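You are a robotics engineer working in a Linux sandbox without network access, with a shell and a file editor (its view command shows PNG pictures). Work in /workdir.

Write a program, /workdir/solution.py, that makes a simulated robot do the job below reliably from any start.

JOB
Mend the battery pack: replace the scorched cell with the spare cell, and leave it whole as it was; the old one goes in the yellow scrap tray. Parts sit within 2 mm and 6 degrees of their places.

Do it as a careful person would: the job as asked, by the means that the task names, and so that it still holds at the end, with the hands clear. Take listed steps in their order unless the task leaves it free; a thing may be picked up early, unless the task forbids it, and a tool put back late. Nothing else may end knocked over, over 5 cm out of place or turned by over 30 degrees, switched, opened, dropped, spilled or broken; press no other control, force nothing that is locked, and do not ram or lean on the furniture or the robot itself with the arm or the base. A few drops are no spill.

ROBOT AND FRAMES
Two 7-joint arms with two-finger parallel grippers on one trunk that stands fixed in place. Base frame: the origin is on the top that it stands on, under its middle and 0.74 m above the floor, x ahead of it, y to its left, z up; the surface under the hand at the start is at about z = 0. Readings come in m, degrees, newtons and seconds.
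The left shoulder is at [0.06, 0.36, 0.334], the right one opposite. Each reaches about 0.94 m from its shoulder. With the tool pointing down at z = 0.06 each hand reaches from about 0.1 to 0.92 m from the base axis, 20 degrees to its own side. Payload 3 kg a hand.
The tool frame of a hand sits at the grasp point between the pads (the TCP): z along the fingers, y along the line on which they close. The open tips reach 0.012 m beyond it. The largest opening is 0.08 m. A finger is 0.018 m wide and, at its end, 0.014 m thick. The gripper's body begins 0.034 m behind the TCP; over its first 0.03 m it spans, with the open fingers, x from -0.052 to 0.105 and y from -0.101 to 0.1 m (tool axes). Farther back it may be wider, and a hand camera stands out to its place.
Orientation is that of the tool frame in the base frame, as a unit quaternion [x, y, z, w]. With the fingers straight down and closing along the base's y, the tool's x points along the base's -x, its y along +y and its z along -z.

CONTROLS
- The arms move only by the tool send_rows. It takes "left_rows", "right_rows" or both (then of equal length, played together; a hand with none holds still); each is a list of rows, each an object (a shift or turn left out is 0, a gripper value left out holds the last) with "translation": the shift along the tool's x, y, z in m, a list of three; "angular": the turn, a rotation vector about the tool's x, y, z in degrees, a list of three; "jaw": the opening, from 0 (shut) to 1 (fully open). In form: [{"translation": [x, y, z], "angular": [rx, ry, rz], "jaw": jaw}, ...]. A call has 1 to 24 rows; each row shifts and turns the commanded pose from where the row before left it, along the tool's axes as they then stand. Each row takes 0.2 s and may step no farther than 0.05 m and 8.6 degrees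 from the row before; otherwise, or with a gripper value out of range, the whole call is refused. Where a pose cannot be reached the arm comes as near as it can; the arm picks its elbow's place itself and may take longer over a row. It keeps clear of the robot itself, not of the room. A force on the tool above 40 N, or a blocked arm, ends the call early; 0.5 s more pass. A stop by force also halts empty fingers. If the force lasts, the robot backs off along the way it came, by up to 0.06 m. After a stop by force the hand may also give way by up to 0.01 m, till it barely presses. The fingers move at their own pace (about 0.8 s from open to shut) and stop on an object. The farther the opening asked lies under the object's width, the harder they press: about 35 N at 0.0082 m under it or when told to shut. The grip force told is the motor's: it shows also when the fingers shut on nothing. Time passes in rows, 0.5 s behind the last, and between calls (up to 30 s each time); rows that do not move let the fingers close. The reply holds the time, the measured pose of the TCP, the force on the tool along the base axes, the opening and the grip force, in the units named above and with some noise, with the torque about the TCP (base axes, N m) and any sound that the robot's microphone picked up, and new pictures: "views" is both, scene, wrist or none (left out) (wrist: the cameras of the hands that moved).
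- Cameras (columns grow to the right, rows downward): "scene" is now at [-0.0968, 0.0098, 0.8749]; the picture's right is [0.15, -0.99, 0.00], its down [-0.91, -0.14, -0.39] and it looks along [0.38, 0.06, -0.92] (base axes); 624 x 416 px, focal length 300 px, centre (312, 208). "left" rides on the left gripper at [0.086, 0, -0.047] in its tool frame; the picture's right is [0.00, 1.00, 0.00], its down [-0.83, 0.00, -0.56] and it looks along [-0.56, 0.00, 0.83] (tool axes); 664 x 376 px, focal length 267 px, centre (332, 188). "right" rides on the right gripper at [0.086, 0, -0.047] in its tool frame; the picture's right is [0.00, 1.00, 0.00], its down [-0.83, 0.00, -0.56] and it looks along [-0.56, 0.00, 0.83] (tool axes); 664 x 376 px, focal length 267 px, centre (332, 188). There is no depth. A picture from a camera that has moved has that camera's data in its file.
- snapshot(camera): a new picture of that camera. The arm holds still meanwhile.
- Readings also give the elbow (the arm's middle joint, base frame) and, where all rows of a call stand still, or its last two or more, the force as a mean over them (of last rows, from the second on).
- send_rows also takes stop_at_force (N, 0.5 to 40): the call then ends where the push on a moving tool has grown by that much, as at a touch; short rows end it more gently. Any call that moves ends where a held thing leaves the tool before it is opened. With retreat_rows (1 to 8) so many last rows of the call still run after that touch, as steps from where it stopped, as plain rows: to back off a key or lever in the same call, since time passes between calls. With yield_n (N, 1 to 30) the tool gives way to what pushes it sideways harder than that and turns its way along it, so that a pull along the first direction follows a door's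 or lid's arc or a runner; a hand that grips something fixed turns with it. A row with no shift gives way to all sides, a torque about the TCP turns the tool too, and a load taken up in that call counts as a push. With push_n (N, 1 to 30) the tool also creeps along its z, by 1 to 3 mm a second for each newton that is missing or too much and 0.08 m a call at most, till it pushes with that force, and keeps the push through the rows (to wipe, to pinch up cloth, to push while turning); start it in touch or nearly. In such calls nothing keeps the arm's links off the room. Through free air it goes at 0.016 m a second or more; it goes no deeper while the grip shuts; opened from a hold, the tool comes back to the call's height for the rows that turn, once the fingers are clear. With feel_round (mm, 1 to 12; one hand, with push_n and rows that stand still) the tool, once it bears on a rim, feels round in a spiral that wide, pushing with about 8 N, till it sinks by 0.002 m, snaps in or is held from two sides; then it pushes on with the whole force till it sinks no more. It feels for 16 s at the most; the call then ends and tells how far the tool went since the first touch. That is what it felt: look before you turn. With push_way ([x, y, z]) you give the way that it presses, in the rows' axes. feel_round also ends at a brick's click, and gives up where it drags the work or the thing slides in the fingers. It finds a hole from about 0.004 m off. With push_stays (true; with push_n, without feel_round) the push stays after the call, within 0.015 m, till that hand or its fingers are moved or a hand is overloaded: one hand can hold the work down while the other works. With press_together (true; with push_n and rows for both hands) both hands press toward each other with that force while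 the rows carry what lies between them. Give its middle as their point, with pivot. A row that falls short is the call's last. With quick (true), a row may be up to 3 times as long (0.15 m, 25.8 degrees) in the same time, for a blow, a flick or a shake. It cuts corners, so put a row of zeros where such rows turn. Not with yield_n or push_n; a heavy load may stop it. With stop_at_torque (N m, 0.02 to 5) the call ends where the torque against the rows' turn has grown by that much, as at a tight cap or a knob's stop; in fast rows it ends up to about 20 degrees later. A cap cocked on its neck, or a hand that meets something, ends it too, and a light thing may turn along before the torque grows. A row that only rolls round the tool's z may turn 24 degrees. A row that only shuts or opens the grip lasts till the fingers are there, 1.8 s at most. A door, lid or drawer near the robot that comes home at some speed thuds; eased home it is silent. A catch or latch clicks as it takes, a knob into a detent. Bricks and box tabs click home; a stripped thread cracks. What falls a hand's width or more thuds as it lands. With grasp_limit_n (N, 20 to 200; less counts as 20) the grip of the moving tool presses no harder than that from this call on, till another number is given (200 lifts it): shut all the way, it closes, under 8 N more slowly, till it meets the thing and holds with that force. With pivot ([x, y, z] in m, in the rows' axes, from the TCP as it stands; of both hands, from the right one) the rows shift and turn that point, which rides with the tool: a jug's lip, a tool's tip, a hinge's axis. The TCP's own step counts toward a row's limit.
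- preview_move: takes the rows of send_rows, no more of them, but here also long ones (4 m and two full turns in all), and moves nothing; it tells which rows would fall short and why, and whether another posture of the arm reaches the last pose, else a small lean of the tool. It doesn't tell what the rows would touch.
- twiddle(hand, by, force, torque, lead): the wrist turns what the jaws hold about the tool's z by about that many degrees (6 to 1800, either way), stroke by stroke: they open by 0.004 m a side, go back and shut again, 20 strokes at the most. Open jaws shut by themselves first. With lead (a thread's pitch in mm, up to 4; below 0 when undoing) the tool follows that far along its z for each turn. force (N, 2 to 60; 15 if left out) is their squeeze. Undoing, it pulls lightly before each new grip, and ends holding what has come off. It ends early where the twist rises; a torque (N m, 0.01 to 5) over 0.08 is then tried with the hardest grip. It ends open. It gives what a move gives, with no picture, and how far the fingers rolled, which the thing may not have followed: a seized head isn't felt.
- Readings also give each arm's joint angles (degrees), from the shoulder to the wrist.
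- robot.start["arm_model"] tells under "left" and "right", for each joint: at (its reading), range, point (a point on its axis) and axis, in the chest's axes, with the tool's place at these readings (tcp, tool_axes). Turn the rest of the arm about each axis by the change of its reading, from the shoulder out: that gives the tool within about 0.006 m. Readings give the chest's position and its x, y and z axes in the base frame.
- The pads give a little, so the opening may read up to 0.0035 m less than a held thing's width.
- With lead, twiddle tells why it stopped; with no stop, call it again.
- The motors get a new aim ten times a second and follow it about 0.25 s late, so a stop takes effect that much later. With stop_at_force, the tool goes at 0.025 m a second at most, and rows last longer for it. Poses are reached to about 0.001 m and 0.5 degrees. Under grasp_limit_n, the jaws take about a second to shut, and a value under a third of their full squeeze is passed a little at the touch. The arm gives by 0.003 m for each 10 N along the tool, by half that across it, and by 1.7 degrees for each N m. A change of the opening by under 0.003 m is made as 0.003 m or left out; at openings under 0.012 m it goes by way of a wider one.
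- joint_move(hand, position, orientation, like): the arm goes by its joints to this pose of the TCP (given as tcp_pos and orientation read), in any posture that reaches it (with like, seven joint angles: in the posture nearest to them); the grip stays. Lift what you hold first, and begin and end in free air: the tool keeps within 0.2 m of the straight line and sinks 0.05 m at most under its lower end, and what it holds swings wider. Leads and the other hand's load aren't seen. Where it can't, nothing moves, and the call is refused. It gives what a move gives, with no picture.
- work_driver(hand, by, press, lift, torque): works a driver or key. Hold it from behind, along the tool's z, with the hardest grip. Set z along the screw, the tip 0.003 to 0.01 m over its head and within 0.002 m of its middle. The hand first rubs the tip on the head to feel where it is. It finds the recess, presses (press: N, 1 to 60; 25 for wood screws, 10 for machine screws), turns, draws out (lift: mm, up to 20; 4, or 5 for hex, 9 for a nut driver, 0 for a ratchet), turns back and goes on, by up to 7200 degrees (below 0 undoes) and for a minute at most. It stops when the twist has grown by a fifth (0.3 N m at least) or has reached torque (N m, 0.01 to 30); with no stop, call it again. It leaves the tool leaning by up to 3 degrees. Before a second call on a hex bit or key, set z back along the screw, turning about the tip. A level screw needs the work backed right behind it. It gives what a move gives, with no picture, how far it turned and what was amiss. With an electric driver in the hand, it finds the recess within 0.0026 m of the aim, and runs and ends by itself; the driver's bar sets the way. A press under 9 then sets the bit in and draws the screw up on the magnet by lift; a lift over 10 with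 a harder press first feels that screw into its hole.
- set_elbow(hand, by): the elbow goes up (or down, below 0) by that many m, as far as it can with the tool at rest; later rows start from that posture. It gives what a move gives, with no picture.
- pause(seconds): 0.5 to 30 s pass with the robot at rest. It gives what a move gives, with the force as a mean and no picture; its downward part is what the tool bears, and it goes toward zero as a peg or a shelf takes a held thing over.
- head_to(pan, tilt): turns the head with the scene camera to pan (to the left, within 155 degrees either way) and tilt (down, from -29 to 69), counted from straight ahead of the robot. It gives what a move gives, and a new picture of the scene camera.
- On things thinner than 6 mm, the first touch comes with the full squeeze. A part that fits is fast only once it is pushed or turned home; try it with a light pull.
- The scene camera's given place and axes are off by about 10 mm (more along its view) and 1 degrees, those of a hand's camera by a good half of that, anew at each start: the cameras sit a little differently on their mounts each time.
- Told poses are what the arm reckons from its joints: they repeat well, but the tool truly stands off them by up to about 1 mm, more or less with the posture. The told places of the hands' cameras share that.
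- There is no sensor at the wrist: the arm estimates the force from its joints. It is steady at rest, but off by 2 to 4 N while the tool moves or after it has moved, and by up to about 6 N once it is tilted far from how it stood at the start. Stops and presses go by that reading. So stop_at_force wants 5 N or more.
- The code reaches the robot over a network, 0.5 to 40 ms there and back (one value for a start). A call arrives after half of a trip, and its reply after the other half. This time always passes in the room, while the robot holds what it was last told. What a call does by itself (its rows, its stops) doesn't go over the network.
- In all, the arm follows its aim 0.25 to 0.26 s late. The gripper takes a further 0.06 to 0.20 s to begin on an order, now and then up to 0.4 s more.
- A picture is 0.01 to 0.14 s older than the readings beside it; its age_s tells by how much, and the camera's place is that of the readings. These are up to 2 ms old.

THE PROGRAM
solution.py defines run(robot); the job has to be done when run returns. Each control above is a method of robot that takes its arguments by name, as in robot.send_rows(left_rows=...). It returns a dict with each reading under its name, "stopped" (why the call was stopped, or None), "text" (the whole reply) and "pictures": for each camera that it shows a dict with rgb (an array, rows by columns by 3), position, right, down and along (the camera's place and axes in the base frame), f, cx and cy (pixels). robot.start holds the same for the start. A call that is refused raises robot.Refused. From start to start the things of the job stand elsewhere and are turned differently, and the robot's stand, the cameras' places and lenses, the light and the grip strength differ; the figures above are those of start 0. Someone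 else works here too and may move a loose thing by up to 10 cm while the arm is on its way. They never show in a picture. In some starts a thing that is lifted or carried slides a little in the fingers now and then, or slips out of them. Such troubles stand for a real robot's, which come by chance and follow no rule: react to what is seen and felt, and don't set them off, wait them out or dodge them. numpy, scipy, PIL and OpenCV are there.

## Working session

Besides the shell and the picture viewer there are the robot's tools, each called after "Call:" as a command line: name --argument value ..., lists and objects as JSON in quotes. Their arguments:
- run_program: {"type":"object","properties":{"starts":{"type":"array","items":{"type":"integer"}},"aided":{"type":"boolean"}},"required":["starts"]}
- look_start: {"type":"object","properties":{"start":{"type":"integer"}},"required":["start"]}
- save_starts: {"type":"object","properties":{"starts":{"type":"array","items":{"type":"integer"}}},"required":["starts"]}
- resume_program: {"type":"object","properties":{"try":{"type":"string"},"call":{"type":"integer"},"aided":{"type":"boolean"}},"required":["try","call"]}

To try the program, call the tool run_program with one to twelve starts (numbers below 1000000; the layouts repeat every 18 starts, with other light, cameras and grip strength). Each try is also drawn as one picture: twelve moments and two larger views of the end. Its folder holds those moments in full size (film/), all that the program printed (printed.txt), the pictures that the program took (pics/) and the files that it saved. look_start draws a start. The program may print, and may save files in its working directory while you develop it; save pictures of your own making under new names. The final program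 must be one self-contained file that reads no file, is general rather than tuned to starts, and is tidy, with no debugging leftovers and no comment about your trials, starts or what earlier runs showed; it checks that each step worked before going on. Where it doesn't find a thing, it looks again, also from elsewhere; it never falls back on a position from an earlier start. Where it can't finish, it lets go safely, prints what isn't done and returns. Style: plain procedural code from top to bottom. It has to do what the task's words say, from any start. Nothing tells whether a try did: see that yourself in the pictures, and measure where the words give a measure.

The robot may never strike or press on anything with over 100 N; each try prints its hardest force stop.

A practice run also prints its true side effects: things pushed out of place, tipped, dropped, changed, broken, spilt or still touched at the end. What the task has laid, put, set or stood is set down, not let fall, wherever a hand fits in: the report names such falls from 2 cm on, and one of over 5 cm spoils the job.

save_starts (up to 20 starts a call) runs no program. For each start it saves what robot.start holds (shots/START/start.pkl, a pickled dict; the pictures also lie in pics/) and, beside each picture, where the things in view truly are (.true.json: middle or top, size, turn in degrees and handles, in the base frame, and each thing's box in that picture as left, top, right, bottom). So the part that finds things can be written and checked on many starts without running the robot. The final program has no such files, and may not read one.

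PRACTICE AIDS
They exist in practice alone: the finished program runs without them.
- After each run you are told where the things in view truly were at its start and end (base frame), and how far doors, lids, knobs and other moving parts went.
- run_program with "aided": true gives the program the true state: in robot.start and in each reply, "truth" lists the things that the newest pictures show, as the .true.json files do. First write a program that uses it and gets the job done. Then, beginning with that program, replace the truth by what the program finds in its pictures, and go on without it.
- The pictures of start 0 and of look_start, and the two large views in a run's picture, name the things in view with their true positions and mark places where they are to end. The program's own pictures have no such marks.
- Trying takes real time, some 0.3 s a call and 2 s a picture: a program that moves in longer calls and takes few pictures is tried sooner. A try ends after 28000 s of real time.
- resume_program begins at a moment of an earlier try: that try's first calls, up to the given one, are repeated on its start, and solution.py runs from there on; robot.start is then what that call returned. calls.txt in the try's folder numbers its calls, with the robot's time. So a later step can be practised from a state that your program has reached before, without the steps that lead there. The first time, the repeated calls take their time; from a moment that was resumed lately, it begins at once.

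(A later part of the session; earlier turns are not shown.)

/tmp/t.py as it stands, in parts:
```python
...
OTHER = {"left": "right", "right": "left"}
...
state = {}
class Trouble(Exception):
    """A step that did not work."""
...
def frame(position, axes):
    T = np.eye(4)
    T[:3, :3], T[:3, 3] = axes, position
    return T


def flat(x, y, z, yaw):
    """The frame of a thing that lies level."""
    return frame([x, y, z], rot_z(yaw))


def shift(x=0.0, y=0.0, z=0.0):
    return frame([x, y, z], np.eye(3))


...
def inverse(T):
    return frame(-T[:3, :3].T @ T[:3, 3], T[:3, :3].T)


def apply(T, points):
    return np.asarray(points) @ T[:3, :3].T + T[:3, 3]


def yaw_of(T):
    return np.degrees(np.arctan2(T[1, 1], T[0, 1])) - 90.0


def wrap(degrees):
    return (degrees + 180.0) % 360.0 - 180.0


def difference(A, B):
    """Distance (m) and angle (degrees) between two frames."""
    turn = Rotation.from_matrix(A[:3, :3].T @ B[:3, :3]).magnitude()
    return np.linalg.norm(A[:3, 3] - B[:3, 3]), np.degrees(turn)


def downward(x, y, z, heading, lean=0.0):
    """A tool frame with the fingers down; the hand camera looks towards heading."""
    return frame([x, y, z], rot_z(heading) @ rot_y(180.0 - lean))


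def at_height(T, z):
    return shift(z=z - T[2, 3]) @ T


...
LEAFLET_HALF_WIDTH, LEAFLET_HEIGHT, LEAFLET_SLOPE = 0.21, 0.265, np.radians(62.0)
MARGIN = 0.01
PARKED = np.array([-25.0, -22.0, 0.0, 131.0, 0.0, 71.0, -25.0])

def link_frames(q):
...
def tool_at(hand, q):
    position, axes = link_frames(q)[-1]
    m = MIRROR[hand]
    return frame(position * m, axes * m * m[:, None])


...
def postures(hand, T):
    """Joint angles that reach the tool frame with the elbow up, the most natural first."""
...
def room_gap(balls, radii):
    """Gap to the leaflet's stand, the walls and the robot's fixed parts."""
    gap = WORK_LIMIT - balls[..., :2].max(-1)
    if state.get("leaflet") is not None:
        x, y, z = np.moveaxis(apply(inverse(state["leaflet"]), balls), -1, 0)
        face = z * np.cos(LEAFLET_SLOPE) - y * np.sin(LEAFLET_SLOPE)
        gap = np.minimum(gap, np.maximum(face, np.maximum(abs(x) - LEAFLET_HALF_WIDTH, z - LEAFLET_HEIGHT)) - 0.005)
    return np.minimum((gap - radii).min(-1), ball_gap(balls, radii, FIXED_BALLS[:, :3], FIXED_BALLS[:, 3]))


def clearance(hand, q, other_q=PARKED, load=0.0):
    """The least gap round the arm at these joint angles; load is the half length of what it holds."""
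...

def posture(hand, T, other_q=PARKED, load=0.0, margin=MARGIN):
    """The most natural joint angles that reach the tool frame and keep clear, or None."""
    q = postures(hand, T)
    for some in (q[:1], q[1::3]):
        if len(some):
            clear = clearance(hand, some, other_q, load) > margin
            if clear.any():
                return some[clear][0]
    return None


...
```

View /workdir/v/a.png

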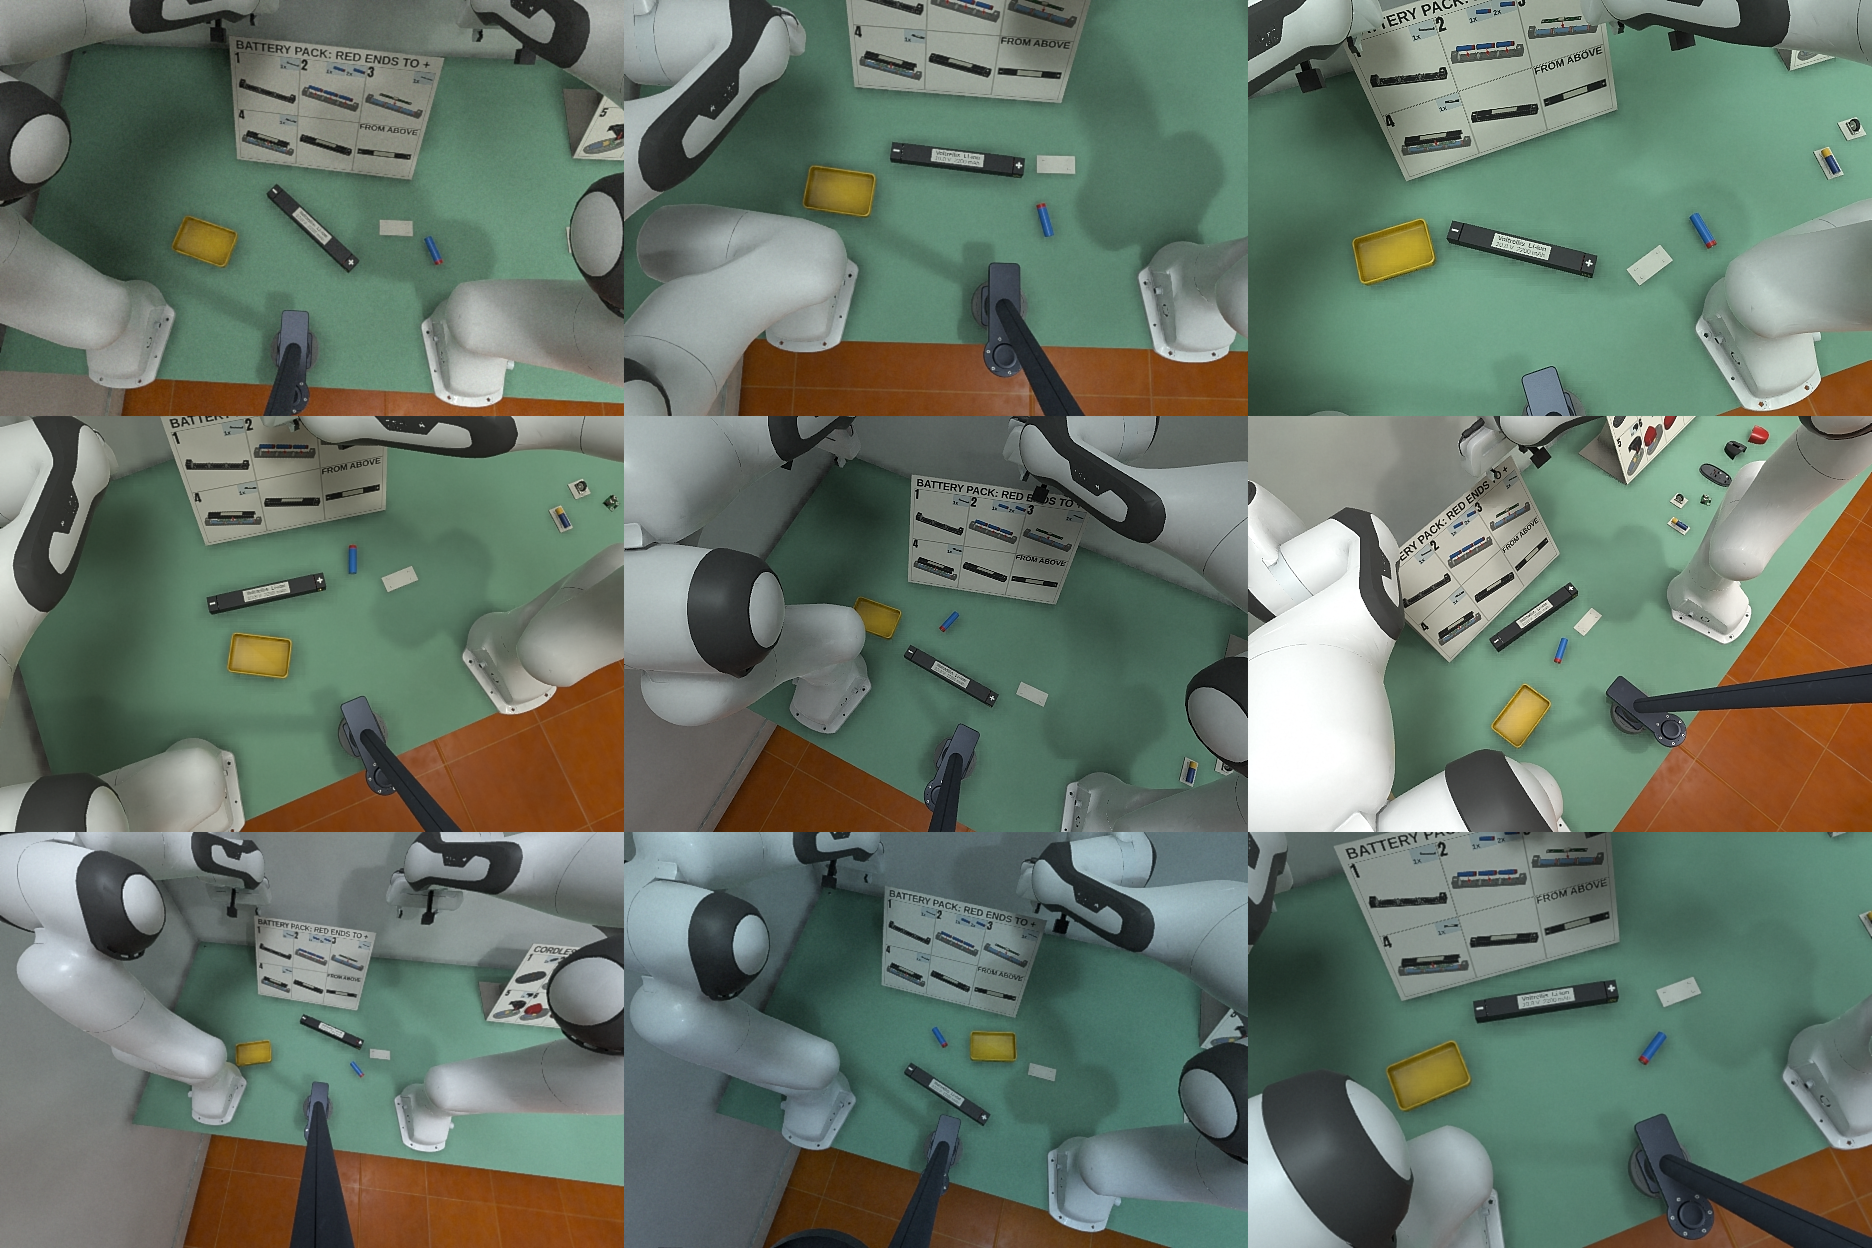

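```bash
cd /workdir; python3 - <<'EOF'
import json,pickle
for i in (1,7,15,16,5,8,14):
    L=json.load(open(f'shots/{i}/pics/000_scene.true.json'))['things']
    print(i,[(t['name'],t.get('centre',t.get('top')),t['yaw']) for t in L if t['name'] not in ('pack cover','battery pack shell','spare cell')])
s=pickle.load(open('shots/1/start.pkl','rb')); print(s.keys()); print(s['text'][:1500])
EOF
cd src; cat > t_park.py <<'EOF'
np.set_printoptions(suppress=True,linewidth=200,precision=3)
for P in ([-25,-22,0,131,0,71,-25],[0,-22,0,131,0,71,0],[15,-22,-40,131,0,71,-25],[30,-10,-55,125,0,65,-25],[30,0,-55,110,0,70,-25],[30,-2,-55,115,0,67,-25]):
    P=np.array(P,float); T=tool_at('right',P)
    out=[]
    for (x,y,yaw) in ((0.218,-0.346,-172),(0.227,-0.298,-157),(0.231,-0.347,0),(0.209,-0.307,0),(0.18,-0.3,180)):
        for lean in (0,10):
            l=lean if abs(yaw)>90 else -lean*2
            out.append(min(clearance('left',postures('left',downward(x,y,z,yaw,l)),P).max() for z in (0.02,0.06)))
    print(P,T[:3,3],T[:3,2],np.array(out))
EOF
cat a_head.py b_arm.py t_park.py > /tmp/t.py; python3 /tmp/t.py
```

```text
1 [('scrap', [0.223, 0.217, 0.004], -106.0), ('leaflet', [0.51, -0.051, 0.133], -95.0), ('spare cell rest', [0.278, -0.215, 0.003], -90.0)]
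7 [('scrap', [0.234, 0.138, 0.004], -119.0), ('leaflet', [0.573, -0.062, 0.133], -100.0), ('spare cell rest', [0.278, -0.215, 0.003], -90.0)]
15 [('scrap', [0.193, 0.176, 0.004], -85.0), ('leaflet', [0.514, -0.013, 0.133], -90.0), ('spare cell rest', [0.228, -0.115, 0.003], -90.0)]
16 [('scrap', [0.173, 0.261, 0.004], -76.0), ('leaflet', [0.518, 0.083, 0.133], -94.0)]
5 [('scrap', [0.314, 0.262, 0.004], -92.0), ('leaflet', [0.587, -0.042, 0.133], -78.0), ('yellow scrap tray', [0.314, 0.262, 0.013], -92.0)]
8 [('scrap', [0.386, 0.305, 0.004], -52.0), ('leaflet', [0.582, -0.013, 0.133], -92.0), ('yellow scrap tray', [0.386, 0.305, 0.013], -52.0)]
14 [('scrap', [0.231, 0.347, 0.004], -85.0), ('leaflet', [0.522, 0.143, 0.133], -74.0), ('yellow scrap tray', [0.231, 0.347, 0.013], -85.0)]
dict_keys(['stopped', 'text', 'time_s', 'left_tcp_pos', 'left_orientation', 'left_force', 'left_ft_torque', 'left_width', 'left_grasp_force', 'left_joint angles', 'left_elbow', 'right_tcp_pos', 'right_orientation', 'right_force', 'right_ft_torque', 'right_width', 'right_grasp_force', 'right_joint angles', 'right_elbow', 'chest position', 'chest axes', 'pictures', 'arm_model'])
time_s: 0.0
left_tcp_pos: [0.6234, 0.1563, 0.2647]
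left_orientation: [0.0, 1.0, 0.0, 0.0]
left_force: [0.0, 0.0, 0.0]
left_ft_torque: [0.0, 0.0, 0.0]
left_width: 0.0799
left_grasp_force: 0.0
left_joint angles: [15.3, 12.6, 4.8, 112.4, -1.3, 55.0, 20.7]
left_elbow: [0.202, 0.3139, 0.6241]
right_tcp_pos: [0.56, -0.3578, 0.3193]
right_orientation: [0.0, 1.0, 0.0, -0.001]
right_force: [0.0, 0.0, 0.0]
right_ft_torque: [0.0, 0.0, 0.0]
right_width: 0.0799
right_grasp_force: 0.0
right_joint angles: [-0.5, -7.2, 0.8, 128.9, 0.1, 58.4, 0.2]
right_elbow: [0.102, -0.3589, 0.6579]
chest position: [0.0001, -0.0, 0.334]
chest axes: [[1.0, 0.0, 0.0], [0.0, 1.0, 0.0], [0.0, 0.0, 1.0]]
[-25. -22.   0. 131.   0.  71. -25.] [ 0.455 -0.544  0.404] [ 0. -0. -1.] [-0.003  0.005  0.033  0.048 -0.004  0.018 -0.007  0.011 -0.013  0.013]
[  0. -22.   0. 131.   0.  71.   0.] [ 0.496 -0.36   0.404] [ 0.  0. -1.] [ 0.011  0.024  0.048  0.062 -0.004  0.018 -0.007  0.011  0.01   0.024]
[ 15. -22. -40. 131.   0.  71. -25.] [ 0.463 -0.539  0.366] [ 0.016  0.254 -0.967] [ 0.018  0.033  0.057  0.068 -0.004  0.018 -0.007  0.011  0.017  0.026]
[ 30. -10. -55. 125.   0.  65. -25.] [ 0.513 -0.567  0.328] [-0.008  0.16  -0.987] [ 0.025  0.04   0.057  0.068 -0.004  0.018 -0.007  0.011  0.017  0.026]
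[ 30.   0. -55. 110.   0.  70. -25.] [ 0.567 -0.596  0.389] [ 0. -0. -1.] [ 0.025  0.04   0.057  0.068 -0.004  0.018 -0.007  0.011  0.017  0.026]
[ 30.  -2. -55. 115.   0.  67. -25.] [ 0.554 -0.591  0.363] [-0.001  0.032 -0.999] [ 0.025  0.04   0.057  0.068 -0.004  0.018 -0.007  0.011  0.017  0.026]
```

```bash
cd /workdir/src; python3 - <<'EOF'
s=open('b_arm.py').read()
s=s.replace("PARKED = np.array([-25.0, -22.0, 0.0, 131.0, 0.0, 71.0, -25.0])","PARKED = np.array([20.0, -14.0, -45.0, 124.0, -8.0, 68.0, -30.0])")
s=s.replace("MARGIN = 0.01\n","")
s=s.replace("z - LEAFLET_HEIGHT)) - 0.005)","z - LEAFLET_HEIGHT)))")
s=s[:s.index("def posture(hand, T")]
s+='''def posture(hand, T, other_q=PARKED, load=0.0, margin=None):
    """The most natural joint angles that reach the tool frame and keep clear, or None."""
    q = postures(hand, T)
    for some in (q[:1], q[1::3]):
        if len(some):
            clear = clearance(hand, some, other_q, load) > (margin or state["margin"])
            if clear.any():
                return some[clear][0]
    return None


def reaches(hand, frames, load=0.0):
    return all(posture(hand, T, load=load) is not None for T in frames)

'''
open('b_arm.py','w').write(s)
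EOF
cat > c_move.py <<'EOF'

# ---------------------------------------------------------------- moving

def call(name, **arguments):
    reply = getattr(state["robot"], name)(**arguments)
    if "left_tcp_pos" in reply:
        state["reply"] = reply
    return reply


def reading(hand, name):
    return np.array(state["reply"][hand + "_" + name], float)


def tool(hand):
    return frame(reading(hand, "tcp_pos"), Rotation.from_quat(reading(hand, "orientation")).as_matrix())


def joints(hand):
    return reading(hand, "joint angles")


def heard(*sounds):
    lines = [line for line in state["reply"]["text"].split("\n") if "heard" in line]
    return any(sound in line for line in lines for sound in sounds)


def follow(hand, goal, shares, opening=None, **options):
    """Moves the tool along a line in rows of these shares. Tells whether it ran through without a stop."""
    start = state["aim"][hand]
    way = goal[:3, 3] - start[:3, 3]
    turn = Rotation.from_matrix(start[:3, :3].T @ goal[:3, :3]).as_rotvec()
    rows, done = [], 0.0
    for share in np.array(shares) / np.sum(shares):
        axes = start[:3, :3] @ Rotation.from_rotvec(turn * done).as_matrix()
        rows.append({"translation": (axes.T @ way * share).tolist(), "angular": np.degrees(turn * share).tolist()})
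        if opening is not None:
            rows[-1]["jaw"] = opening / 0.08
        done += share
    reply = call("send_rows", **{hand + "_rows": rows}, **options)
    short = bool(reply["stopped"]) or "out of reach" in reply["text"]
    state["aim"][hand] = tool(hand) if short else goal
    return not short


def straight(hand, goal, step=0.015, opening=None, **options):
    distance, angle = difference(state["aim"][hand], goal)
    return follow(hand, goal, [1] * int(np.clip(np.ceil(max(distance / step, angle / 4)), 1, 24)), opening, **options)


def settle(hand, goal, within=0.0004):
    """Moves the tool along a line and corrects what is left over."""
    aim = goal
    for _ in range(4):
        if not straight(hand, aim, 0.01) and state["reply"]["stopped"]:
            raise Trouble("the %s hand was stopped: %s" % (hand, state["reply"]["stopped"]))
        distance, angle = difference(tool(hand), goal)
        if distance < within and angle < 600 * within:
            return
        aim = goal @ inverse(tool(hand)) @ state["aim"][hand]
    if distance > 0.002 or angle > 1.5:
        raise Trouble("the %s hand does not reach its place" % hand)


def lower(hand, depth, force=7.0, step=0.002):
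    """Lowers the tool, ever more slowly, till it is there or touches. Tells whether it got there."""
    count = int(np.clip(np.ceil((depth - 0.002) / step), 1, 21))
    shares = [max(depth - 0.002, 0.0005) / count] * count + [0.001, 0.0005, 0.0005]
    return follow(hand, shift(z=-depth) @ state["aim"][hand], shares, stop_at_force=force)


def rise(hand, z, step=0.01):
    height = z - tool(hand)[2, 3]
    return height < 0.002 or straight(hand, shift(z=height) @ state["aim"][hand], step)


def set_opening(hand, opening, **options):
    call("send_rows", **{hand + "_rows": [{"jaw": opening / 0.08}]}, **options)
    return float(reading(hand, "width"))


def legs(hand, start, end, load, depth=0):
    """Splits a move by the joints until the tool keeps its height on each leg."""
    A, B, M = tool_at(hand, start), tool_at(hand, end), tool_at(hand, (start + end) / 2)
    low, high = sorted((A[2, 3], B[2, 3]))
    if depth > 2 or (M[2, 3] > low - 0.004 and (not load or M[2, 3] < high + 0.008)):
        return [end]
    middle = postures(hand, at_height(M, (low + high) / 2))
    if not len(middle):
        return [end]
    middle = middle[np.argmin(np.linalg.norm(middle - (start + end) / 2, axis=1))]
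    return legs(hand, start, middle, load, depth + 1) + legs(hand, middle, end, load, depth + 1)


def route(hand, start, end, other_q, load):
    """Joint angles to pass through on a clear way from start to end, or None."""
    A, B = tool_at(hand, start), tool_at(hand, end)
    floor = min(A[2, 3], B[2, 3], 0.1) - 0.007
    need = min(0.008, clearance(hand, np.array([start, end]), other_q, load).min() - 0.002)
    detours = [[]]
    M = tool_at(hand, (start + end) / 2)
    M = at_height(M, max(M[2, 3], floor + 0.007))
    for dx, dy in ((0.05, 0), (-0.05, 0), (0, 0.06), (0, -0.06), (0.1, 0), (-0.1, 0)):
        detours += [[shift(dx, dy) @ M], [shift(dx, dy) @ A], [shift(dx, dy) @ B]]
    for z in (0.14, 0.22, 0.34):
        a, b = at_height(A, max(z, A[2, 3])), at_height(B, max(z, B[2, 3]))
        detours += [[a], [b], [a, b]]
    for detour in detours:
        stops = [posture(hand, T, other_q, load, max(need, 0.001)) for T in detour]
        if any(q is None for q in stops):
            continue
        path = [start]
        for q in stops + [end]:
            path += legs(hand, path[-1], q, load)
        fine = np.vstack([np.linspace(p, q, 3 + int(abs(q - p).max() / 3)) for p, q in zip(path, path[1:])])
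        if link_frames(fine)[-1][0][:, 2].min() > floor and clearance(hand, fine, other_q, load).min() > need:
            return path[1:]
    return None


def go_to_joints(hand, end, goal, load=0.0):
    path = route(hand, joints(hand), end, joints(OTHER[hand]), load)
    if path is None:
        raise Trouble("there is no clear way for the %s hand" % hand)
    for q in path:
        T = goal if q is path[-1] else tool_at(hand, q)
        try:
            reply = call("joint_move", hand=hand, position=T[:3, 3].tolist(),
                         orientation=Rotation.from_matrix(T[:3, :3]).as_quat().tolist(), like=q.tolist())
        except state["robot"].Refused as refusal:
            raise Trouble("the %s arm refused a move: %s" % (hand, refusal))
        state["aim"][hand] = tool(hand) if reply["stopped"] else T
        if reply["stopped"]:
            raise Trouble("the %s arm was stopped: %s" % (hand, reply["stopped"]))


def park(hand):
    if abs(joints(hand) - PARKED).max() > 25:
        rise(hand, 0.07)
        go_to_joints(hand, PARKED, tool_at(hand, PARKED))


def travel(hand, goal, load=0.0, alone=True):
    """Takes the tool through free air to the goal; alone, the other arm is parked first."""
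    if alone:
        park(OTHER[hand])
    end = posture(hand, goal, joints(OTHER[hand]), load)
    if end is None:
        end = posture(hand, goal, joints(OTHER[hand]), load, 0.001)
    if end is None:
        raise Trouble("the %s hand cannot reach its next place" % hand)
    distance, angle = difference(tool(hand), goal)
    if distance > 0.1 or angle > 5 or abs(joints(hand) - end).max() > 25 or not straight(hand, goal):
        go_to_joints(hand, end, goal, load)

EOF
cat > d_plan.py <<'EOF'

# ---------------------------------------------------------------- planning
# A thing's frame lies under its middle, with x along it (towards + or the red end) and z up.

HALF = {"pack": (0.13, 0.017), "cover": (0.1075, 0.017), "board": (0.075, 0.008), "spare": (0.032, 0.009),
        "scorched": (0.032, 0.009), "tray": (0.065, 0.0425)}
HEIGHT = {"pack": 0.031, "cover": 0.023, "board": 0.007, "spare": 0.018, "scorched": 0.018, "tray": 0.025}
GRIP_HEIGHT = {"pack": 0.025, "cover": 0.017, "board": 0.0132, "spare": 0.0175, "scorched": 0.0175}
BAYS = (-0.072, 0.0, 0.072)
CELL_SEAT, BOARD_SEAT, COVER_SEAT, TRAY_FLOOR = 0.003, 0.021, 0.008, 0.004
CARRY = 0.04
HOVER = 0.085
MARGINS = (0.014, 0.008, 0.003)


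def spread(T, half, gap=0.006):
    """Points all over a thing's outline on the table."""
    x, y = (np.linspace(-h, h, int(2 * h / gap) + 2) for h in half)
    return apply(T, [(a, b, 0) for a in x for b in y])


def obstacles(*but):
    things = [spread(T, HALF[name]) for name, T in state["at"].items() if name not in but]
    return np.vstack(things + [state["clutter"]])


def room(T, half, points):
    """The distance from an outline to the nearest of the points."""
    outside = np.clip(abs(apply(inverse(T), points)[:, :2]) - half, 0, None)
    return np.hypot(*outside.T).min(initial=1.0)


def grips(name, exact):
    """Tool frames, in the thing's frame, in which to hold it; exact ones suit its place in the pack."""
    alongs = {"pack": (0, 0.02, -0.02, 0.04, -0.04, 0.06, -0.06), "cover": (0, 0.02, -0.02)}.get(name, (0,))
    leans = (0, 10, -15) if name in ("pack", "cover") or not exact else (0,)
    return [downward(along, 0, GRIP_HEIGHT[name], heading, lean)
            for lean in leans for along in alongs for heading in (0, 180)]


def lifted(name, grasp):
    return at_height(grasp, CARRY + GRIP_HEIGHT[name])


def can_handle(hand, name, grasp):
    return (reaches(hand, [grasp, lifted(name, grasp)], HALF[name][0])
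            and reaches(hand, [at_height(grasp, HOVER)]))


def side_views(hand, name, pack, grip):
    """Poses from which a hand that holds a part sees the pack beside it."""
    end = np.sign(grip[0, 0])
    for along in (0.05, 0.0, -0.06):
        for side in (0.065, -0.065):
            view = lifted(name, pack @ shift(end * along, side) @ grip)
            if reaches(hand, [view], HALF[name][0]):
                yield view


def table_spots(name, near, gap=0.04):
    """Free places on the table for a thing, the nearest first."""
    points = obstacles(name)
    spots = [(x, y, yaw_of(near) + turn) for x in np.arange(0.13, 0.6, 0.02) for y in np.arange(-0.44, 0.56, 0.02)
             for turn in (0, 20, -20, 45, -45, 70, -70)]
    spots.sort(key=lambda s: np.hypot(s[0] - near[0, 3], s[1] - near[1, 3]) + 0.001 * abs(s[2] - yaw_of(near)))
    for x, y, yaw in spots:
        T = flat(x, y, 0, yaw)
        if room(T, HALF[name], points) > gap:
            yield T


def tray_spots():
    places = [(along, turn) for turn in (0, 90, 30, -30, 60, -60) for along in (0, 0.018, -0.018)]
    return [state["at"]["tray"] @ flat(along, 0, TRAY_FLOOR, turn + end) for along, turn in places for end in (0, 180)]


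def plan_move(name, start, goals, into_pack=False, exact=True):
    """Finds a hand, a grip and the first of the goals to which that hand can take a thing, or None."""
    hands = sorted(HANDS, key=lambda hand: np.linalg.norm(tool(hand)[:3, 3] - start[:3, 3]))
    options = [(hand, grip) for grip in grips(name, exact) for hand in hands if can_handle(hand, name, start @ grip)]
    for goal in goals if options else ():
        for hand, grip in options[:8]:
            if can_handle(hand, name, goal @ grip):
                if not into_pack or next(side_views(hand, name, state["at"]["pack"], grip), None) is not None:
                    return hand, grip, goal
    return None


def with_margins(planner, failure):
    """Plans with a wide margin round the arms first, then with narrower ones."""
    for margin in MARGINS:
        state["margin"] = margin
        plan = planner()
        if plan is not None:
            return plan
    raise Trouble(failure)


def plan_pull(pack):
    """Finds the hand and grip that hold an end of the pack, and the grip in which the other pulls the cover."""
    for along in (0, -0.015, -0.03):
        for lean in (8, 0):
            for holder in HANDS:
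                for end in (flat(0, 0, 0, 0), flat(0, 0, 0, 180)):
                    hold = end @ downward(0.12, 0, 0.022, 180, lean)
                    pull = end @ downward(along, 0, GRIP_HEIGHT["pack"], 0)
                    holding = posture(holder, pack @ hold)
                    if holding is None:
                        continue
                    heights = (0.025, 0.045, 0.065)
                    pulling = [posture(OTHER[holder], at_height(pack @ pull, z), holding) for z in heights]
                    if all(q is not None for q in pulling) and all(
                            posture(holder, at_height(pack @ hold, z), pulling[0]) is not None for z in (0.05, HOVER)):
                        return holder, hold, pull
    return None


def workable(pack):
    """Whether the hands can do all their work on the pack where it lies."""
    def served(name, place):
        return any(can_handle(hand, name, pack @ place @ grip)
                   and next(side_views(hand, name, pack, grip), None) is not None
                   for hand in HANDS for grip in grips(name, True)[:2])
    return (served("cover", shift(z=COVER_SEAT)) and all(served("spare", shift(bay, 0, CELL_SEAT)) for bay in BAYS)
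            and plan_pull(pack) is not None)


def work_spots(near):
    points = obstacles("pack")
    for T in table_spots("pack", near, 0.015):
        if 0.18 < T[0, 3] < 0.4 and abs(T[1, 3]) < 0.16 and room(T, (0.13, 0.05), points) > 0.003 and workable(T):
            yield T

EOF
cat > t_plan.py <<'EOF'
import json,time,pickle
np.set_printoptions(suppress=True,linewidth=200,precision=3)
print(tool_at('left',PARKED))
def P(T): return '(%.3f %.3f %.0f)'%(T[0,3],T[1,3],wrap(yaw_of(T)))
for i in range(18):
    L=json.load(open(f'../shots/{i}/pics/000_scene.true.json'))['things']
    state['reply']=pickle.load(open(f'../shots/{i}/start.pkl','rb'))
    T={t['name']:t for t in L if t['name']!='leaflet' or t['centre'][1]>-0.4}
    F=lambda n:flat(*T[n].get('centre',T[n].get('top'))[:2],0,T[n]['yaw'])
    state['leaflet']=F('leaflet')@shift(y=-0.0965)
    state['at']={'pack':F('battery pack shell'),'spare':F('spare cell'),'tray':F('scrap')}
    state['clutter']=np.vstack([spread(F('leaflet'),(0.21,0.0965),0.012)]+([spread(F('spare cell rest'),(0.038,0.018))] if 'spare cell rest' in T else []))
    t=time.time(); pack=state['at']['pack']; out=f'{i} {P(pack)}'
    state['margin']=MARGINS[1]
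    if not workable(pack):
        def planner():
            start_margin=state['margin']
            def spots():
                g=work_spots(pack)
                while True:
                    state['margin']=MARGINS[0]; s=next(g,None); state['margin']=start_margin
                    if s is None: return
                    yield s
            return plan_move('pack',pack,spots())
        hand,grip,pack=with_margins(planner,'x'); state['at']['pack']=pack
        out+=f' -> {P(pack)} by {hand} {P(grip)} m={state["margin"]}'
    holder,hold,pull=with_margins(lambda:plan_pull(pack),'y')
    out+=f' holder {holder} {P(hold)} {P(pull)} m={state["margin"]}'
    for bay in BAYS:
        B=pack@shift(bay,0,CELL_SEAT)
        try: r=with_margins(lambda:plan_move('scorched',B,tray_spots()),'z')[0][0]+str(MARGINS.index(state['margin']))
        except Trouble: r='--'
        try: r+=with_margins(lambda:plan_move('spare',state['at']['spare'],[B],True),'z')[0][0]+str(MARGINS.index(state['margin']))
        except Trouble: r+='--'
        out+=' '+r
    print(out,round(time.time()-t,1))
EOF
cat a_head.py b_arm.py c_move.py d_plan.py t_plan.py > /tmp/t.py; time python3 /tmp/t.py
```

```text
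[[-0.987  0.159 -0.011  0.498]
 [ 0.159  0.986 -0.051  0.587]
 [ 0.003 -0.053 -0.999  0.366]
 [ 0.     0.     0.     1.   ]]
0 (0.283 0.005 -53) holder right (0.120 0.000 -180) (-0.015 0.000 0) m=0.014 r0l0 r0l0 r0l0 0.2
1 (0.266 -0.022 -131) holder left (-0.120 0.000 0) (0.015 -0.000 -180) m=0.014 r0l0 r0l0 r0l0 0.2
2 (0.246 0.094 -128) holder right (0.120 0.000 -180) (0.000 0.000 0) m=0.008 r0r0 r0l0 r0l0 0.2
3 (0.180 0.144 -82) -> (0.190 0.080 -82) by right (0.000 0.000 0) m=0.014 holder right (0.120 0.000 -180) (0.000 0.000 0) m=0.014 r0-- r0-- r0l0 1.3
4 (0.278 0.081 -96) holder right (0.120 0.000 -180) (0.000 0.000 0) m=0.014 r0-- r0l0 r0l0 0.2
5 (0.197 0.001 -111) -> (0.210 -0.020 -111) by left (0.000 0.000 0) m=0.014 holder left (-0.120 0.000 0) (0.015 -0.000 -180) m=0.014 r0l0 r0l0 --l0 0.6
6 (0.284 -0.033 -123) holder left (-0.120 0.000 0) (0.000 0.000 -180) m=0.014 l0l0 r0l0 r0l0 0.1
7 (0.356 0.074 -100) holder right (0.120 0.000 -180) (0.000 0.000 0) m=0.014 r0r0 r0r0 r0r0 0.1
8 (0.292 0.027 -93) holder left (-0.120 0.000 0) (0.000 0.000 -180) m=0.014 l0l0 r0l0 r0l0 0.1
9 (0.343 0.071 -102) -> (0.330 0.100 -102) by right (0.020 0.000 0) m=0.014 holder right (0.120 0.000 -180) (0.000 0.000 0) m=0.014 r0l0 r0l0 r0l0 0.4Traceback (most recent call last):
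  File "/tmp/t.py", line 526, in <module>
    hand,grip,pack=with_margins(planner,'x'); state['at']['pack']=pack
                   ~~~~~~~~~~~~^^^^^^^^^^^^^
  File "/tmp/t.py", line 464, in with_margins
    raise Trouble(failure)
Trouble: x

real	0m12.809s
user	0m12.112s
sys	0m0.200s
```

```bash
cd /workdir/src; python3 - <<'EOF'
s=open('t_plan.py').read()
a=s.index("        def planner():"); b=s.index("        hand,grip,pack=with_margins")
s=s[:a]+"        planner=lambda: plan_move('pack',pack,work_spots(pack))\n"+s[b:]
open('t_plan.py','w').write(s)
EOF
cat a_head.py b_arm.py c_move.py d_plan.py t_plan.py > /tmp/t.py; time python3 /tmp/t.py | tail -9
```

```text
9 (0.343 0.071 -102) -> (0.330 0.100 -102) by right (0.020 0.000 0) m=0.014 holder right (0.120 0.000 -180) (0.000 0.000 0) m=0.014 r0l0 r0l0 r0l0 0.4
10 (0.144 0.029 -108) -> (0.190 0.060 -88) by right (-0.040 0.000 0) m=0.008 holder right (0.120 0.000 -180) (0.000 0.000 0) m=0.014 r0r0 r0r0 r1r1 3.5
11 (0.171 0.087 -115) -> (0.210 -0.040 -95) by right (0.000 0.000 0) m=0.014 holder left (-0.120 0.000 0) (0.015 -0.000 -180) m=0.014 r0r0 r0r0 --l0 2.4
12 (0.277 0.078 -113) holder right (0.120 0.000 -180) (0.000 0.000 0) m=0.014 r0l0 r0l0 r0l0 0.1
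13 (0.201 0.100 -102) -> (0.230 0.100 -102) by right (0.000 0.000 0) m=0.014 holder right (0.120 0.000 -180) (0.000 0.000 0) m=0.014 r0-- r0-- r0l0 0.7
14 (0.177 0.094 -94) -> (0.210 0.080 -94) by right (0.000 0.000 0) m=0.014 holder right (0.120 0.000 -180) (0.000 0.000 0) m=0.014 r0r0 r0r0 r0r0 0.7
15 (0.339 -0.033 -101) -> (0.310 -0.040 -81) by right (0.020 0.000 0) m=0.014 holder left (-0.120 0.000 0) (0.000 0.000 -180) m=0.014 r0r0 r0r0 r0l0 0.5
16 (0.295 -0.022 -109) holder left (-0.120 0.000 0) (0.000 0.000 -180) m=0.014 r0l0 r0l0 r0l0 0.1
17 (0.308 0.037 -155) holder right (0.120 0.000 -180) (0.000 0.000 0) m=0.014 r0l0 r0l0 r0l0 0.1
real	0m11.986s
user	0m11.600s
sys	0m0.088s
```

```bash
cd /workdir/src; python3 - <<'EOF'
s=open('d_plan.py').read()
s=s.replace('"spare": 0.0175, "scorched": 0.0175}','"spare": 0.0155, "scorched": 0.0178}')
open('d_plan.py','w').write(s)
EOF
cat > e_stub.py <<'EOF'

# ---------------------------------------------------------------- seeing (aided stand-in)
TRUE = {"pack": "battery pack shell", "cover": "pack cover", "board": "protection board", "spare": "spare cell",
        "scorched": "scorched cell", "tray": "scrap"}


def log(*a):
    print("[%6.1f]" % state["reply"]["time_s"], *a)


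def P(T):
    return "(%.4f %.4f %.4f %.1f)" % (*T[:3, 3], wrap(yaw_of(T)))


def true_frame(t):
    if "top" in t and "centre" not in t:
        return flat(t["top"][0], t["top"][1], 0, t["yaw"])
    return flat(t["centre"][0], t["centre"][1], t["centre"][2] - t["size"][2] / 2, t["yaw"])


def picture(camera, tag=""):
    reply = call("snapshot", camera=camera)
    pic = reply["pictures"][camera]
    pic["truth"] = {t["name"]: t for t in reply["truth"] if t["name"] != "leaflet" or t["centre"][1] > -0.4}
    pic["all"] = reply["truth"]
    state.setdefault("shots", []).append(dict(camera=camera, tag=tag, rgb=pic["rgb"], truth=reply["truth"],
        cam={k: pic[k] for k in ("position", "right", "down", "along", "f", "cx", "cy")},
        tool={h: tool(h) for h in HANDS}, joints={h: joints(h) for h in HANDS},
        width={h: float(reading(h, "width")) for h in HANDS}, held=dict(state["held"]), inside=dict(state["inside"]),
        time=state["reply"]["time_s"]))
    return pic


def survey():
    for hand in HANDS:
        park(hand)
    pic = picture("scene", "survey")
    T = pic["truth"]
    if "leaflet" in T:
        state["leaflet"] = at_height(true_frame(T["leaflet"]), 0) @ shift(y=-0.0965)
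    state["clutter"] = np.vstack([spread(true_frame(t), np.array(t["size"][:2]) / 2, 0.01) for t in pic["all"]
                                  if t["name"] not in list(TRUE.values()) + ["yellow scrap tray", "lithium cell"]]
                                 + [spread(flat(0.278, -0.165, 0, 90), (0.09, 0.018))] * ("spare cell rest" not in T))
    for name in TRUE:
        if name not in state["inside"] and name not in state["held"].values() and TRUE[name] in T:
            state["at"][name] = true_frame(T[TRUE[name]])
    log("survey", {n: P(F) for n, F in state["at"].items()})


def measure(name, pic):
    name = "pack" if name in state["inside"] else name
    if TRUE[name] not in pic["truth"]:
        if name == "pack" and "pack cover" in pic["truth"] and "cover" in state["inside"]:
            state["at"][name] = true_frame(pic["truth"]["pack cover"]) @ shift(z=-0.008)
            return
        log("not in the truth", name)
        return
    new = true_frame(pic["truth"][TRUE[name]])
    if difference(new, state["at"][name])[0] > 0.003:
        log("MOVED", name, P(state["at"][name]), "->", P(new))
    state["at"][name] = new


def held_pose(hand, name, pic):
    t = pic["truth"].get(TRUE[name]) or pic["truth"].get("pack cover" if name == "pack" else "")
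    if t is None:
        log("held thing not in the truth", name)
        return state["in hand"]
    H = inverse(tool(hand)) @ true_frame(t)
    if t["name"] != TRUE[name]:
        H = H @ shift(z=-0.008)
    G, old = inverse(H), inverse(state["in hand"])
    log("in hand", name, P(G), "was", P(old), "tilt", t["tilt"], t["foot_top_z"], "SLID" * bool(difference(G, old)[0] > 0.0018))
    return inverse(frame([G[0, 3], 0, G[2, 3]], old[:3, :3]))


def find_scorched(hand):
    pic = picture(hand, "bays")
    s = apply(inverse(state["at"]["pack"]), pic["truth"]["scorched cell"]["centre"])[0]
    log("scorched at", round(s, 3))
    return min(BAYS, key=lambda bay: abs(bay - s))


def seated(hand, name, place):
    pic = picture(hand, "check " + name)
    measure("pack", pic)
    t = pic["truth"].get(TRUE[name])
    if t is None:
        log("check: not in the truth", name)
        return True
    D = inverse(state["at"]["pack"] @ place) @ true_frame(t)
    log("check", name, P(D), "tilt", t["tilt"], t["foot_top_z"])
    return np.linalg.norm(D[:3, 3]) < 0.0025


def calibrate():
    pack = state["at"]["pack"]
    for hand in HANDS:
        count = 0
        for heading, z, back in ((0, 0.11, 0.05), (90, 0.13, 0.0), (180, 0.11, 0.05), (270, 0.09, 0.0), (45, 0.16, 0.02), (225, 0.16, 0.02), (135, 0.13, 0.04), (315, 0.13, 0.04)):
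            view = pack @ downward(0, 0, z, heading) @ shift(x=back)
            if count < 5 and reaches(hand, [view]):
                try:
                    travel(hand, view)
                except Trouble as trouble:
                    log("calibration", trouble)
                    continue
                measure("pack", picture(hand, "calibrate"))
                count += 1
        log("calibration views", hand, count)

EOF
cat > f_job.py <<'EOF'

# ---------------------------------------------------------------- handling

WIDTH = {"pack": 0.034, "cover": 0.034, "board": 0.016, "spare": 0.018, "scorched": 0.018}
OVER_THE_WALLS = 0.0208


def where(name):
    if name in state["inside"]:
        return state["at"]["pack"] @ state["inside"][name]
    return state["at"][name]


def holds(hand, name):
    return -0.003 < float(reading(hand, "width")) - WIDTH[name] < 0.0015


def check_hold(hand, name):
    if not holds(hand, name):
        raise Trouble("the %s is not in the %s hand" % (name, hand))


def look_from_above(hand, name, grip, alone=True):
    """Hovers over a thing till the hand's camera finds it where it is expected."""
    for _ in range(4):
        expected = where(name)
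        travel(hand, at_height(expected @ grip, HOVER), alone=alone)
        measure(name, picture(hand, "above " + name))
        distance, angle = difference(expected, where(name))
        if distance < 0.012 and angle < 8:
            return
    raise Trouble("the %s does not stay in one place" % name)


def take_hold(hand, name, grasp):
    top = where(name)[2, 3] + HEIGHT[name] + 0.017
    settle(hand, at_height(grasp, top), 0.0008)
    if not lower(hand, top - grasp[2, 3], 8.0, 0.003) and tool(hand)[2, 3] > grasp[2, 3] + 0.002:
        raise Trouble("the %s hand met something over the %s" % (hand, name))
    set_opening(hand, 0.0)
    log("grip", hand, name, reading(hand, "width"), reading(hand, "grasp_force"), reading(hand, "force"), P(tool(hand)))
    check_hold(hand, name)


def lift(hand, name):
    state["held"][hand] = name
    state["inside"].pop(name, None)
    state["at"][name] = tool(hand) @ state["in hand"]
    z = tool(hand)[2, 3] + CARRY - state["at"][name][2, 3]
    if not rise(hand, z, 0.005):
        raise Trouble("the %s could not be lifted: %s" % (name, state["reply"]["stopped"]))
    check_hold(hand, name)


def pick(hand, name, grip):
    set_opening(hand, WIDTH[name] + 0.018)
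    look_from_above(hand, name, grip)
    grasp = where(name) @ grip
    if name in state["inside"]:
        grasp = at_height(grasp, max(grasp[2, 3], state["at"]["pack"][2, 3] + OVER_THE_WALLS))
    take_hold(hand, name, grasp)
    state["in hand"] = inverse(tool(hand)) @ where(name)
    lift(hand, name)


def carry(hand, name, goal):
    """Carries the held thing to above the tool pose, and looks how it sits in the fingers there."""
    travel(hand, at_height(goal, CARRY + inverse(state["in hand"])[2, 3]), HALF[name][0])
    check_hold(hand, name)
    shot = picture(hand, "carry " + name)
    state["in hand"] = held_pose(hand, name, shot)
    return shot


def let_go(hand, name):
    state["at"][name] = tool(hand) @ state["in hand"]
    state["held"].pop(hand, None)
    set_opening(hand, WIDTH[name] + 0.014)
    rise(hand, HOVER)


def set_down(hand, name, goal):
    carry(hand, name, goal @ inverse(state["in hand"]))
    grasp = goal @ inverse(state["in hand"])
    grasp = at_height(grasp, max(grasp[2, 3], goal[2, 3] + 0.013))
    settle(hand, shift(z=CARRY - goal[2, 3]) @ grasp, 0.002)
    lower(hand, CARRY - goal[2, 3], step=0.003)
    check_hold(hand, name)
    log("set down", name, P(tool(hand)), "goal", P(grasp), reading(hand, "force"), state["reply"]["stopped"])
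    if tool(hand)[2, 3] > grasp[2, 3] + 0.004:
        rise(hand, CARRY + grasp[2, 3])
        raise Trouble("the %s met something on the way down" % name)
    let_go(hand, name)


def put_in(hand, name, place):
    """Lowers the held part onto its place in the pack, and keeps hold of it."""
    for _ in range(3):
        for _ in range(3):
            expected = state["at"]["pack"]
            view = next(side_views(hand, name, expected, inverse(state["in hand"])), None)
            if view is None:
                raise Trouble("the %s hand has no view of the pack" % hand)
            measure("pack", carry(hand, name, view))
            if difference(expected, state["at"]["pack"])[0] < 0.012:
                break
        goal = state["at"]["pack"] @ place
        carry(hand, name, goal @ inverse(state["in hand"]))
        grasp = goal @ inverse(state["in hand"])
        grasp = at_height(grasp, max(grasp[2, 3], state["at"]["pack"][2, 3] + OVER_THE_WALLS))
        depth = HEIGHT["pack"] + 0.003 - place[2, 3] if name != "spare" else 0.026
        settle(hand, shift(z=depth) @ grasp)
        lower(hand, depth)
        left = tool(hand)[2, 3] - grasp[2, 3]
        log("put in", name, P(tool(hand)), "goal", P(grasp), reading(hand, "force"), state["reply"]["stopped"], heard("click"))
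        check_hold(hand, name)
        if left < (0.004 if name == "cover" else 0.0015):
            return
        rise(hand, grasp[2, 3] + CARRY - place[2, 3], 0.005)
    raise Trouble("the %s does not go into its place" % name)


def fit(hand, name, place):
    put_in(hand, name, place)
    if name == "cover":
        for _ in range(8):
            follow(hand, shift(z=-0.001) @ state["aim"][hand], [1, 1])
            log("press", P(tool(hand)), reading(hand, "force"), [l for l in state["reply"]["text"].split("\n") if "heard" in l])
            if heard("click", "snap"):
                break
        follow(hand, tool(hand), [1, 1, 1])
    let_go(hand, name)
    if not seated(hand, name, place):
        raise Trouble("the %s does not sit right" % name)
    state["inside"][name] = place
    del state["at"][name]


def move_aside(name, spots, exact=True):
    start = where(name)
    hand, grip, goal = with_margins(lambda: plan_move(name, start, spots(), exact=exact),
                                    "no hand can take the %s to a free place" % name)
    log("move", name, hand, P(grip), "to", P(goal), state["margin"])
    pick(hand, name, grip)
    set_down(hand, name, goal)


def move_in(name, place):
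    goal = state["at"]["pack"] @ place
    for state["margin"] in MARGINS:
        plan = plan_move(name, where(name), [goal], True)
        if plan:
            break
    else:
        move_aside(name, lambda: (T for T in table_spots(name, goal) if plan_move(name, T, [goal], True)), False)
        return move_in(name, place)
    hand, grip, _ = plan
    log("move in", name, hand, P(grip), state["margin"])
    pick(hand, name, grip)
    fit(hand, name, place)


# ---------------------------------------------------------------- the job

def make_room():
    state["margin"] = MARGINS[1]
    if not workable(state["at"]["pack"]):
        state.setdefault("home", state["at"]["pack"])
        move_aside("pack", lambda: work_spots(state["at"]["pack"]))


def take_cover_off():
    if "cover" not in state["inside"]:
        return
    make_room()
    holder, hold, pull = with_margins(lambda: plan_pull(state["at"]["pack"]), "the hands cannot both reach the pack")
    puller = OTHER[holder]
    log("pull", holder, P(hold), P(pull), state["margin"])
    for hand in HANDS:
        set_opening(hand, WIDTH["pack"] + 0.018)
    look_from_above(holder, "pack", hold)
    take_hold(holder, "pack", state["at"]["pack"] @ hold)
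    travel(puller, at_height(state["at"]["pack"] @ pull, 0.065), alone=False)
    measure("pack", picture(puller, "pull"))
    take_hold(puller, "pack", state["at"]["pack"] @ pull)
    state["in hand"] = inverse(tool(puller)) @ where("cover")
    for _ in range(6):
        follow(puller, shift(z=0.003) @ state["aim"][puller], [1, 1])
        log("pulling", P(tool(puller)), reading(puller, "force"), reading(holder, "force"), heard("pop"))
        if heard("pop"):
            break
    else:
        follow(puller, shift(z=-0.018) @ state["aim"][puller], [1] * 8)
        raise Trouble("the cover does not come off")
    state["held"][puller] = "cover"
    del state["inside"]["cover"]
    set_opening(holder, WIDTH["pack"] + 0.014)
    rise(holder, HOVER)
    park(holder)
    lift(puller, "cover")
    put_aside(puller)


def put_aside(hand):
    name, grip = state["held"][hand], inverse(state["in hand"])
    near = tool(hand) @ state["in hand"]
    goal = with_margins(lambda: next((T for T in table_spots(name, near) if can_handle(hand, name, T @ grip)), None),
                        "there is no free place for the %s" % name)
    set_down(hand, name, goal)


def take_board_off():
    if "board" in state["inside"]:
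        move_aside("board", lambda: table_spots("board", where("board")))


def scrap_old_cell():
    if "bay" not in state:
        hand, grip, _ = with_margins(lambda: plan_move("spare", state["at"]["pack"], [state["at"]["pack"]]), "no view")
        look_from_above(hand, "pack", grip)
        state["bay"] = state["inside"]["scorched"] = shift(find_scorched(hand), 0, CELL_SEAT)
    for state["margin"] in MARGINS:
        plan = plan_move("scorched", where("scorched"), tray_spots())
        if plan:
            break
    else:
        move_aside("scorched", lambda: (T for T in table_spots("scorched", where("scorched"))
                                        if plan_move("scorched", T, tray_spots())))
        return scrap_old_cell()
    hand, grip, goal = plan
    log("scrap", hand, P(grip), P(goal), state["margin"])
    pick(hand, "scorched", grip)
    for _ in range(3):
        expected = state["at"]["tray"]
        measure("tray", carry(hand, "scorched", goal @ grip))
        goal = with_margins(lambda: next((T for T in tray_spots() if can_handle(hand, "scorched", T @ grip)), None),
                            "the %s hand does not reach the tray" % hand)
        if difference(expected, state["at"]["tray"])[0] < 0.012:
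            break
    set_down(hand, "scorched", goal)
    picture(hand, "in tray")


def put_spare_in():
    move_in("spare", state["bay"])


def put_board_on():
    move_in("board", shift(z=BOARD_SEAT))


def put_cover_on():
    move_in("cover", shift(z=COVER_SEAT))


def put_pack_back():
    if "home" in state:
        home = state["home"]
        move_aside("pack", lambda: [home] * int(room(home, HALF["pack"], obstacles("pack")) > 0.005))


def recover():
    for hand in HANDS:
        name = state["held"].get(hand)
        if name and holds(hand, name):
            put_aside(hand)
        else:
            state["held"].pop(hand, None)
            set_opening(hand, max(0.03, float(reading(hand, "width")) + 0.014))
            rise(hand, HOVER)
            if name:
                picture(hand, "lost " + name)
    survey()


def run(robot):
    state.clear()
    state.update(robot=robot, reply=robot.start, margin=MARGINS[0], at={}, held={})
    state["inside"] = {"cover": shift(z=COVER_SEAT), "board": shift(z=BOARD_SEAT)}
    state["aim"] = {hand: tool(hand) for hand in HANDS}
    try:
        for hand in HANDS:
            rise(hand, 0.34, 0.03)
        survey()
        calibrate()
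        for step in (take_cover_off, take_board_off, scrap_old_cell, put_spare_in, put_board_on, put_cover_on,
                     put_pack_back):
            for attempt in range(4):
                try:
                    log("STEP", step.__name__)
                    step()
                    break
                except Trouble as trouble:
                    log("TROUBLE", trouble)
                    recover()
            else:
                log("FAILED")
                return
        survey()
        log("DONE")
    finally:
        import pickle
        pickle.dump(state.get("shots"), open("shots.pkl", "wb"))
EOF
python3 - <<'EOF'
s=open('c_move.py').read()
s=s.replace('''        state["reply"] = reply
''','''        state["reply"] = reply
    for l in reply["text"].split("\\n"):  # DEBUG
        if not l.startswith(("left_", "right_", "chest", "head", "time_s", "stops so far")) and "joints allow" not in l and name != "snapshot":  # DEBUG
            log("   >>", name, l)  # DEBUG
''')
open('c_move.py','w').write(s)
EOF
cat a_head.py b_arm.py c_move.py d_plan.py e_stub.py f_job.py > ../solution.py; python3 -m pyflakes ../solution.py 2>&1 | head
```

```text
python3.13: No module named pyflakes
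```

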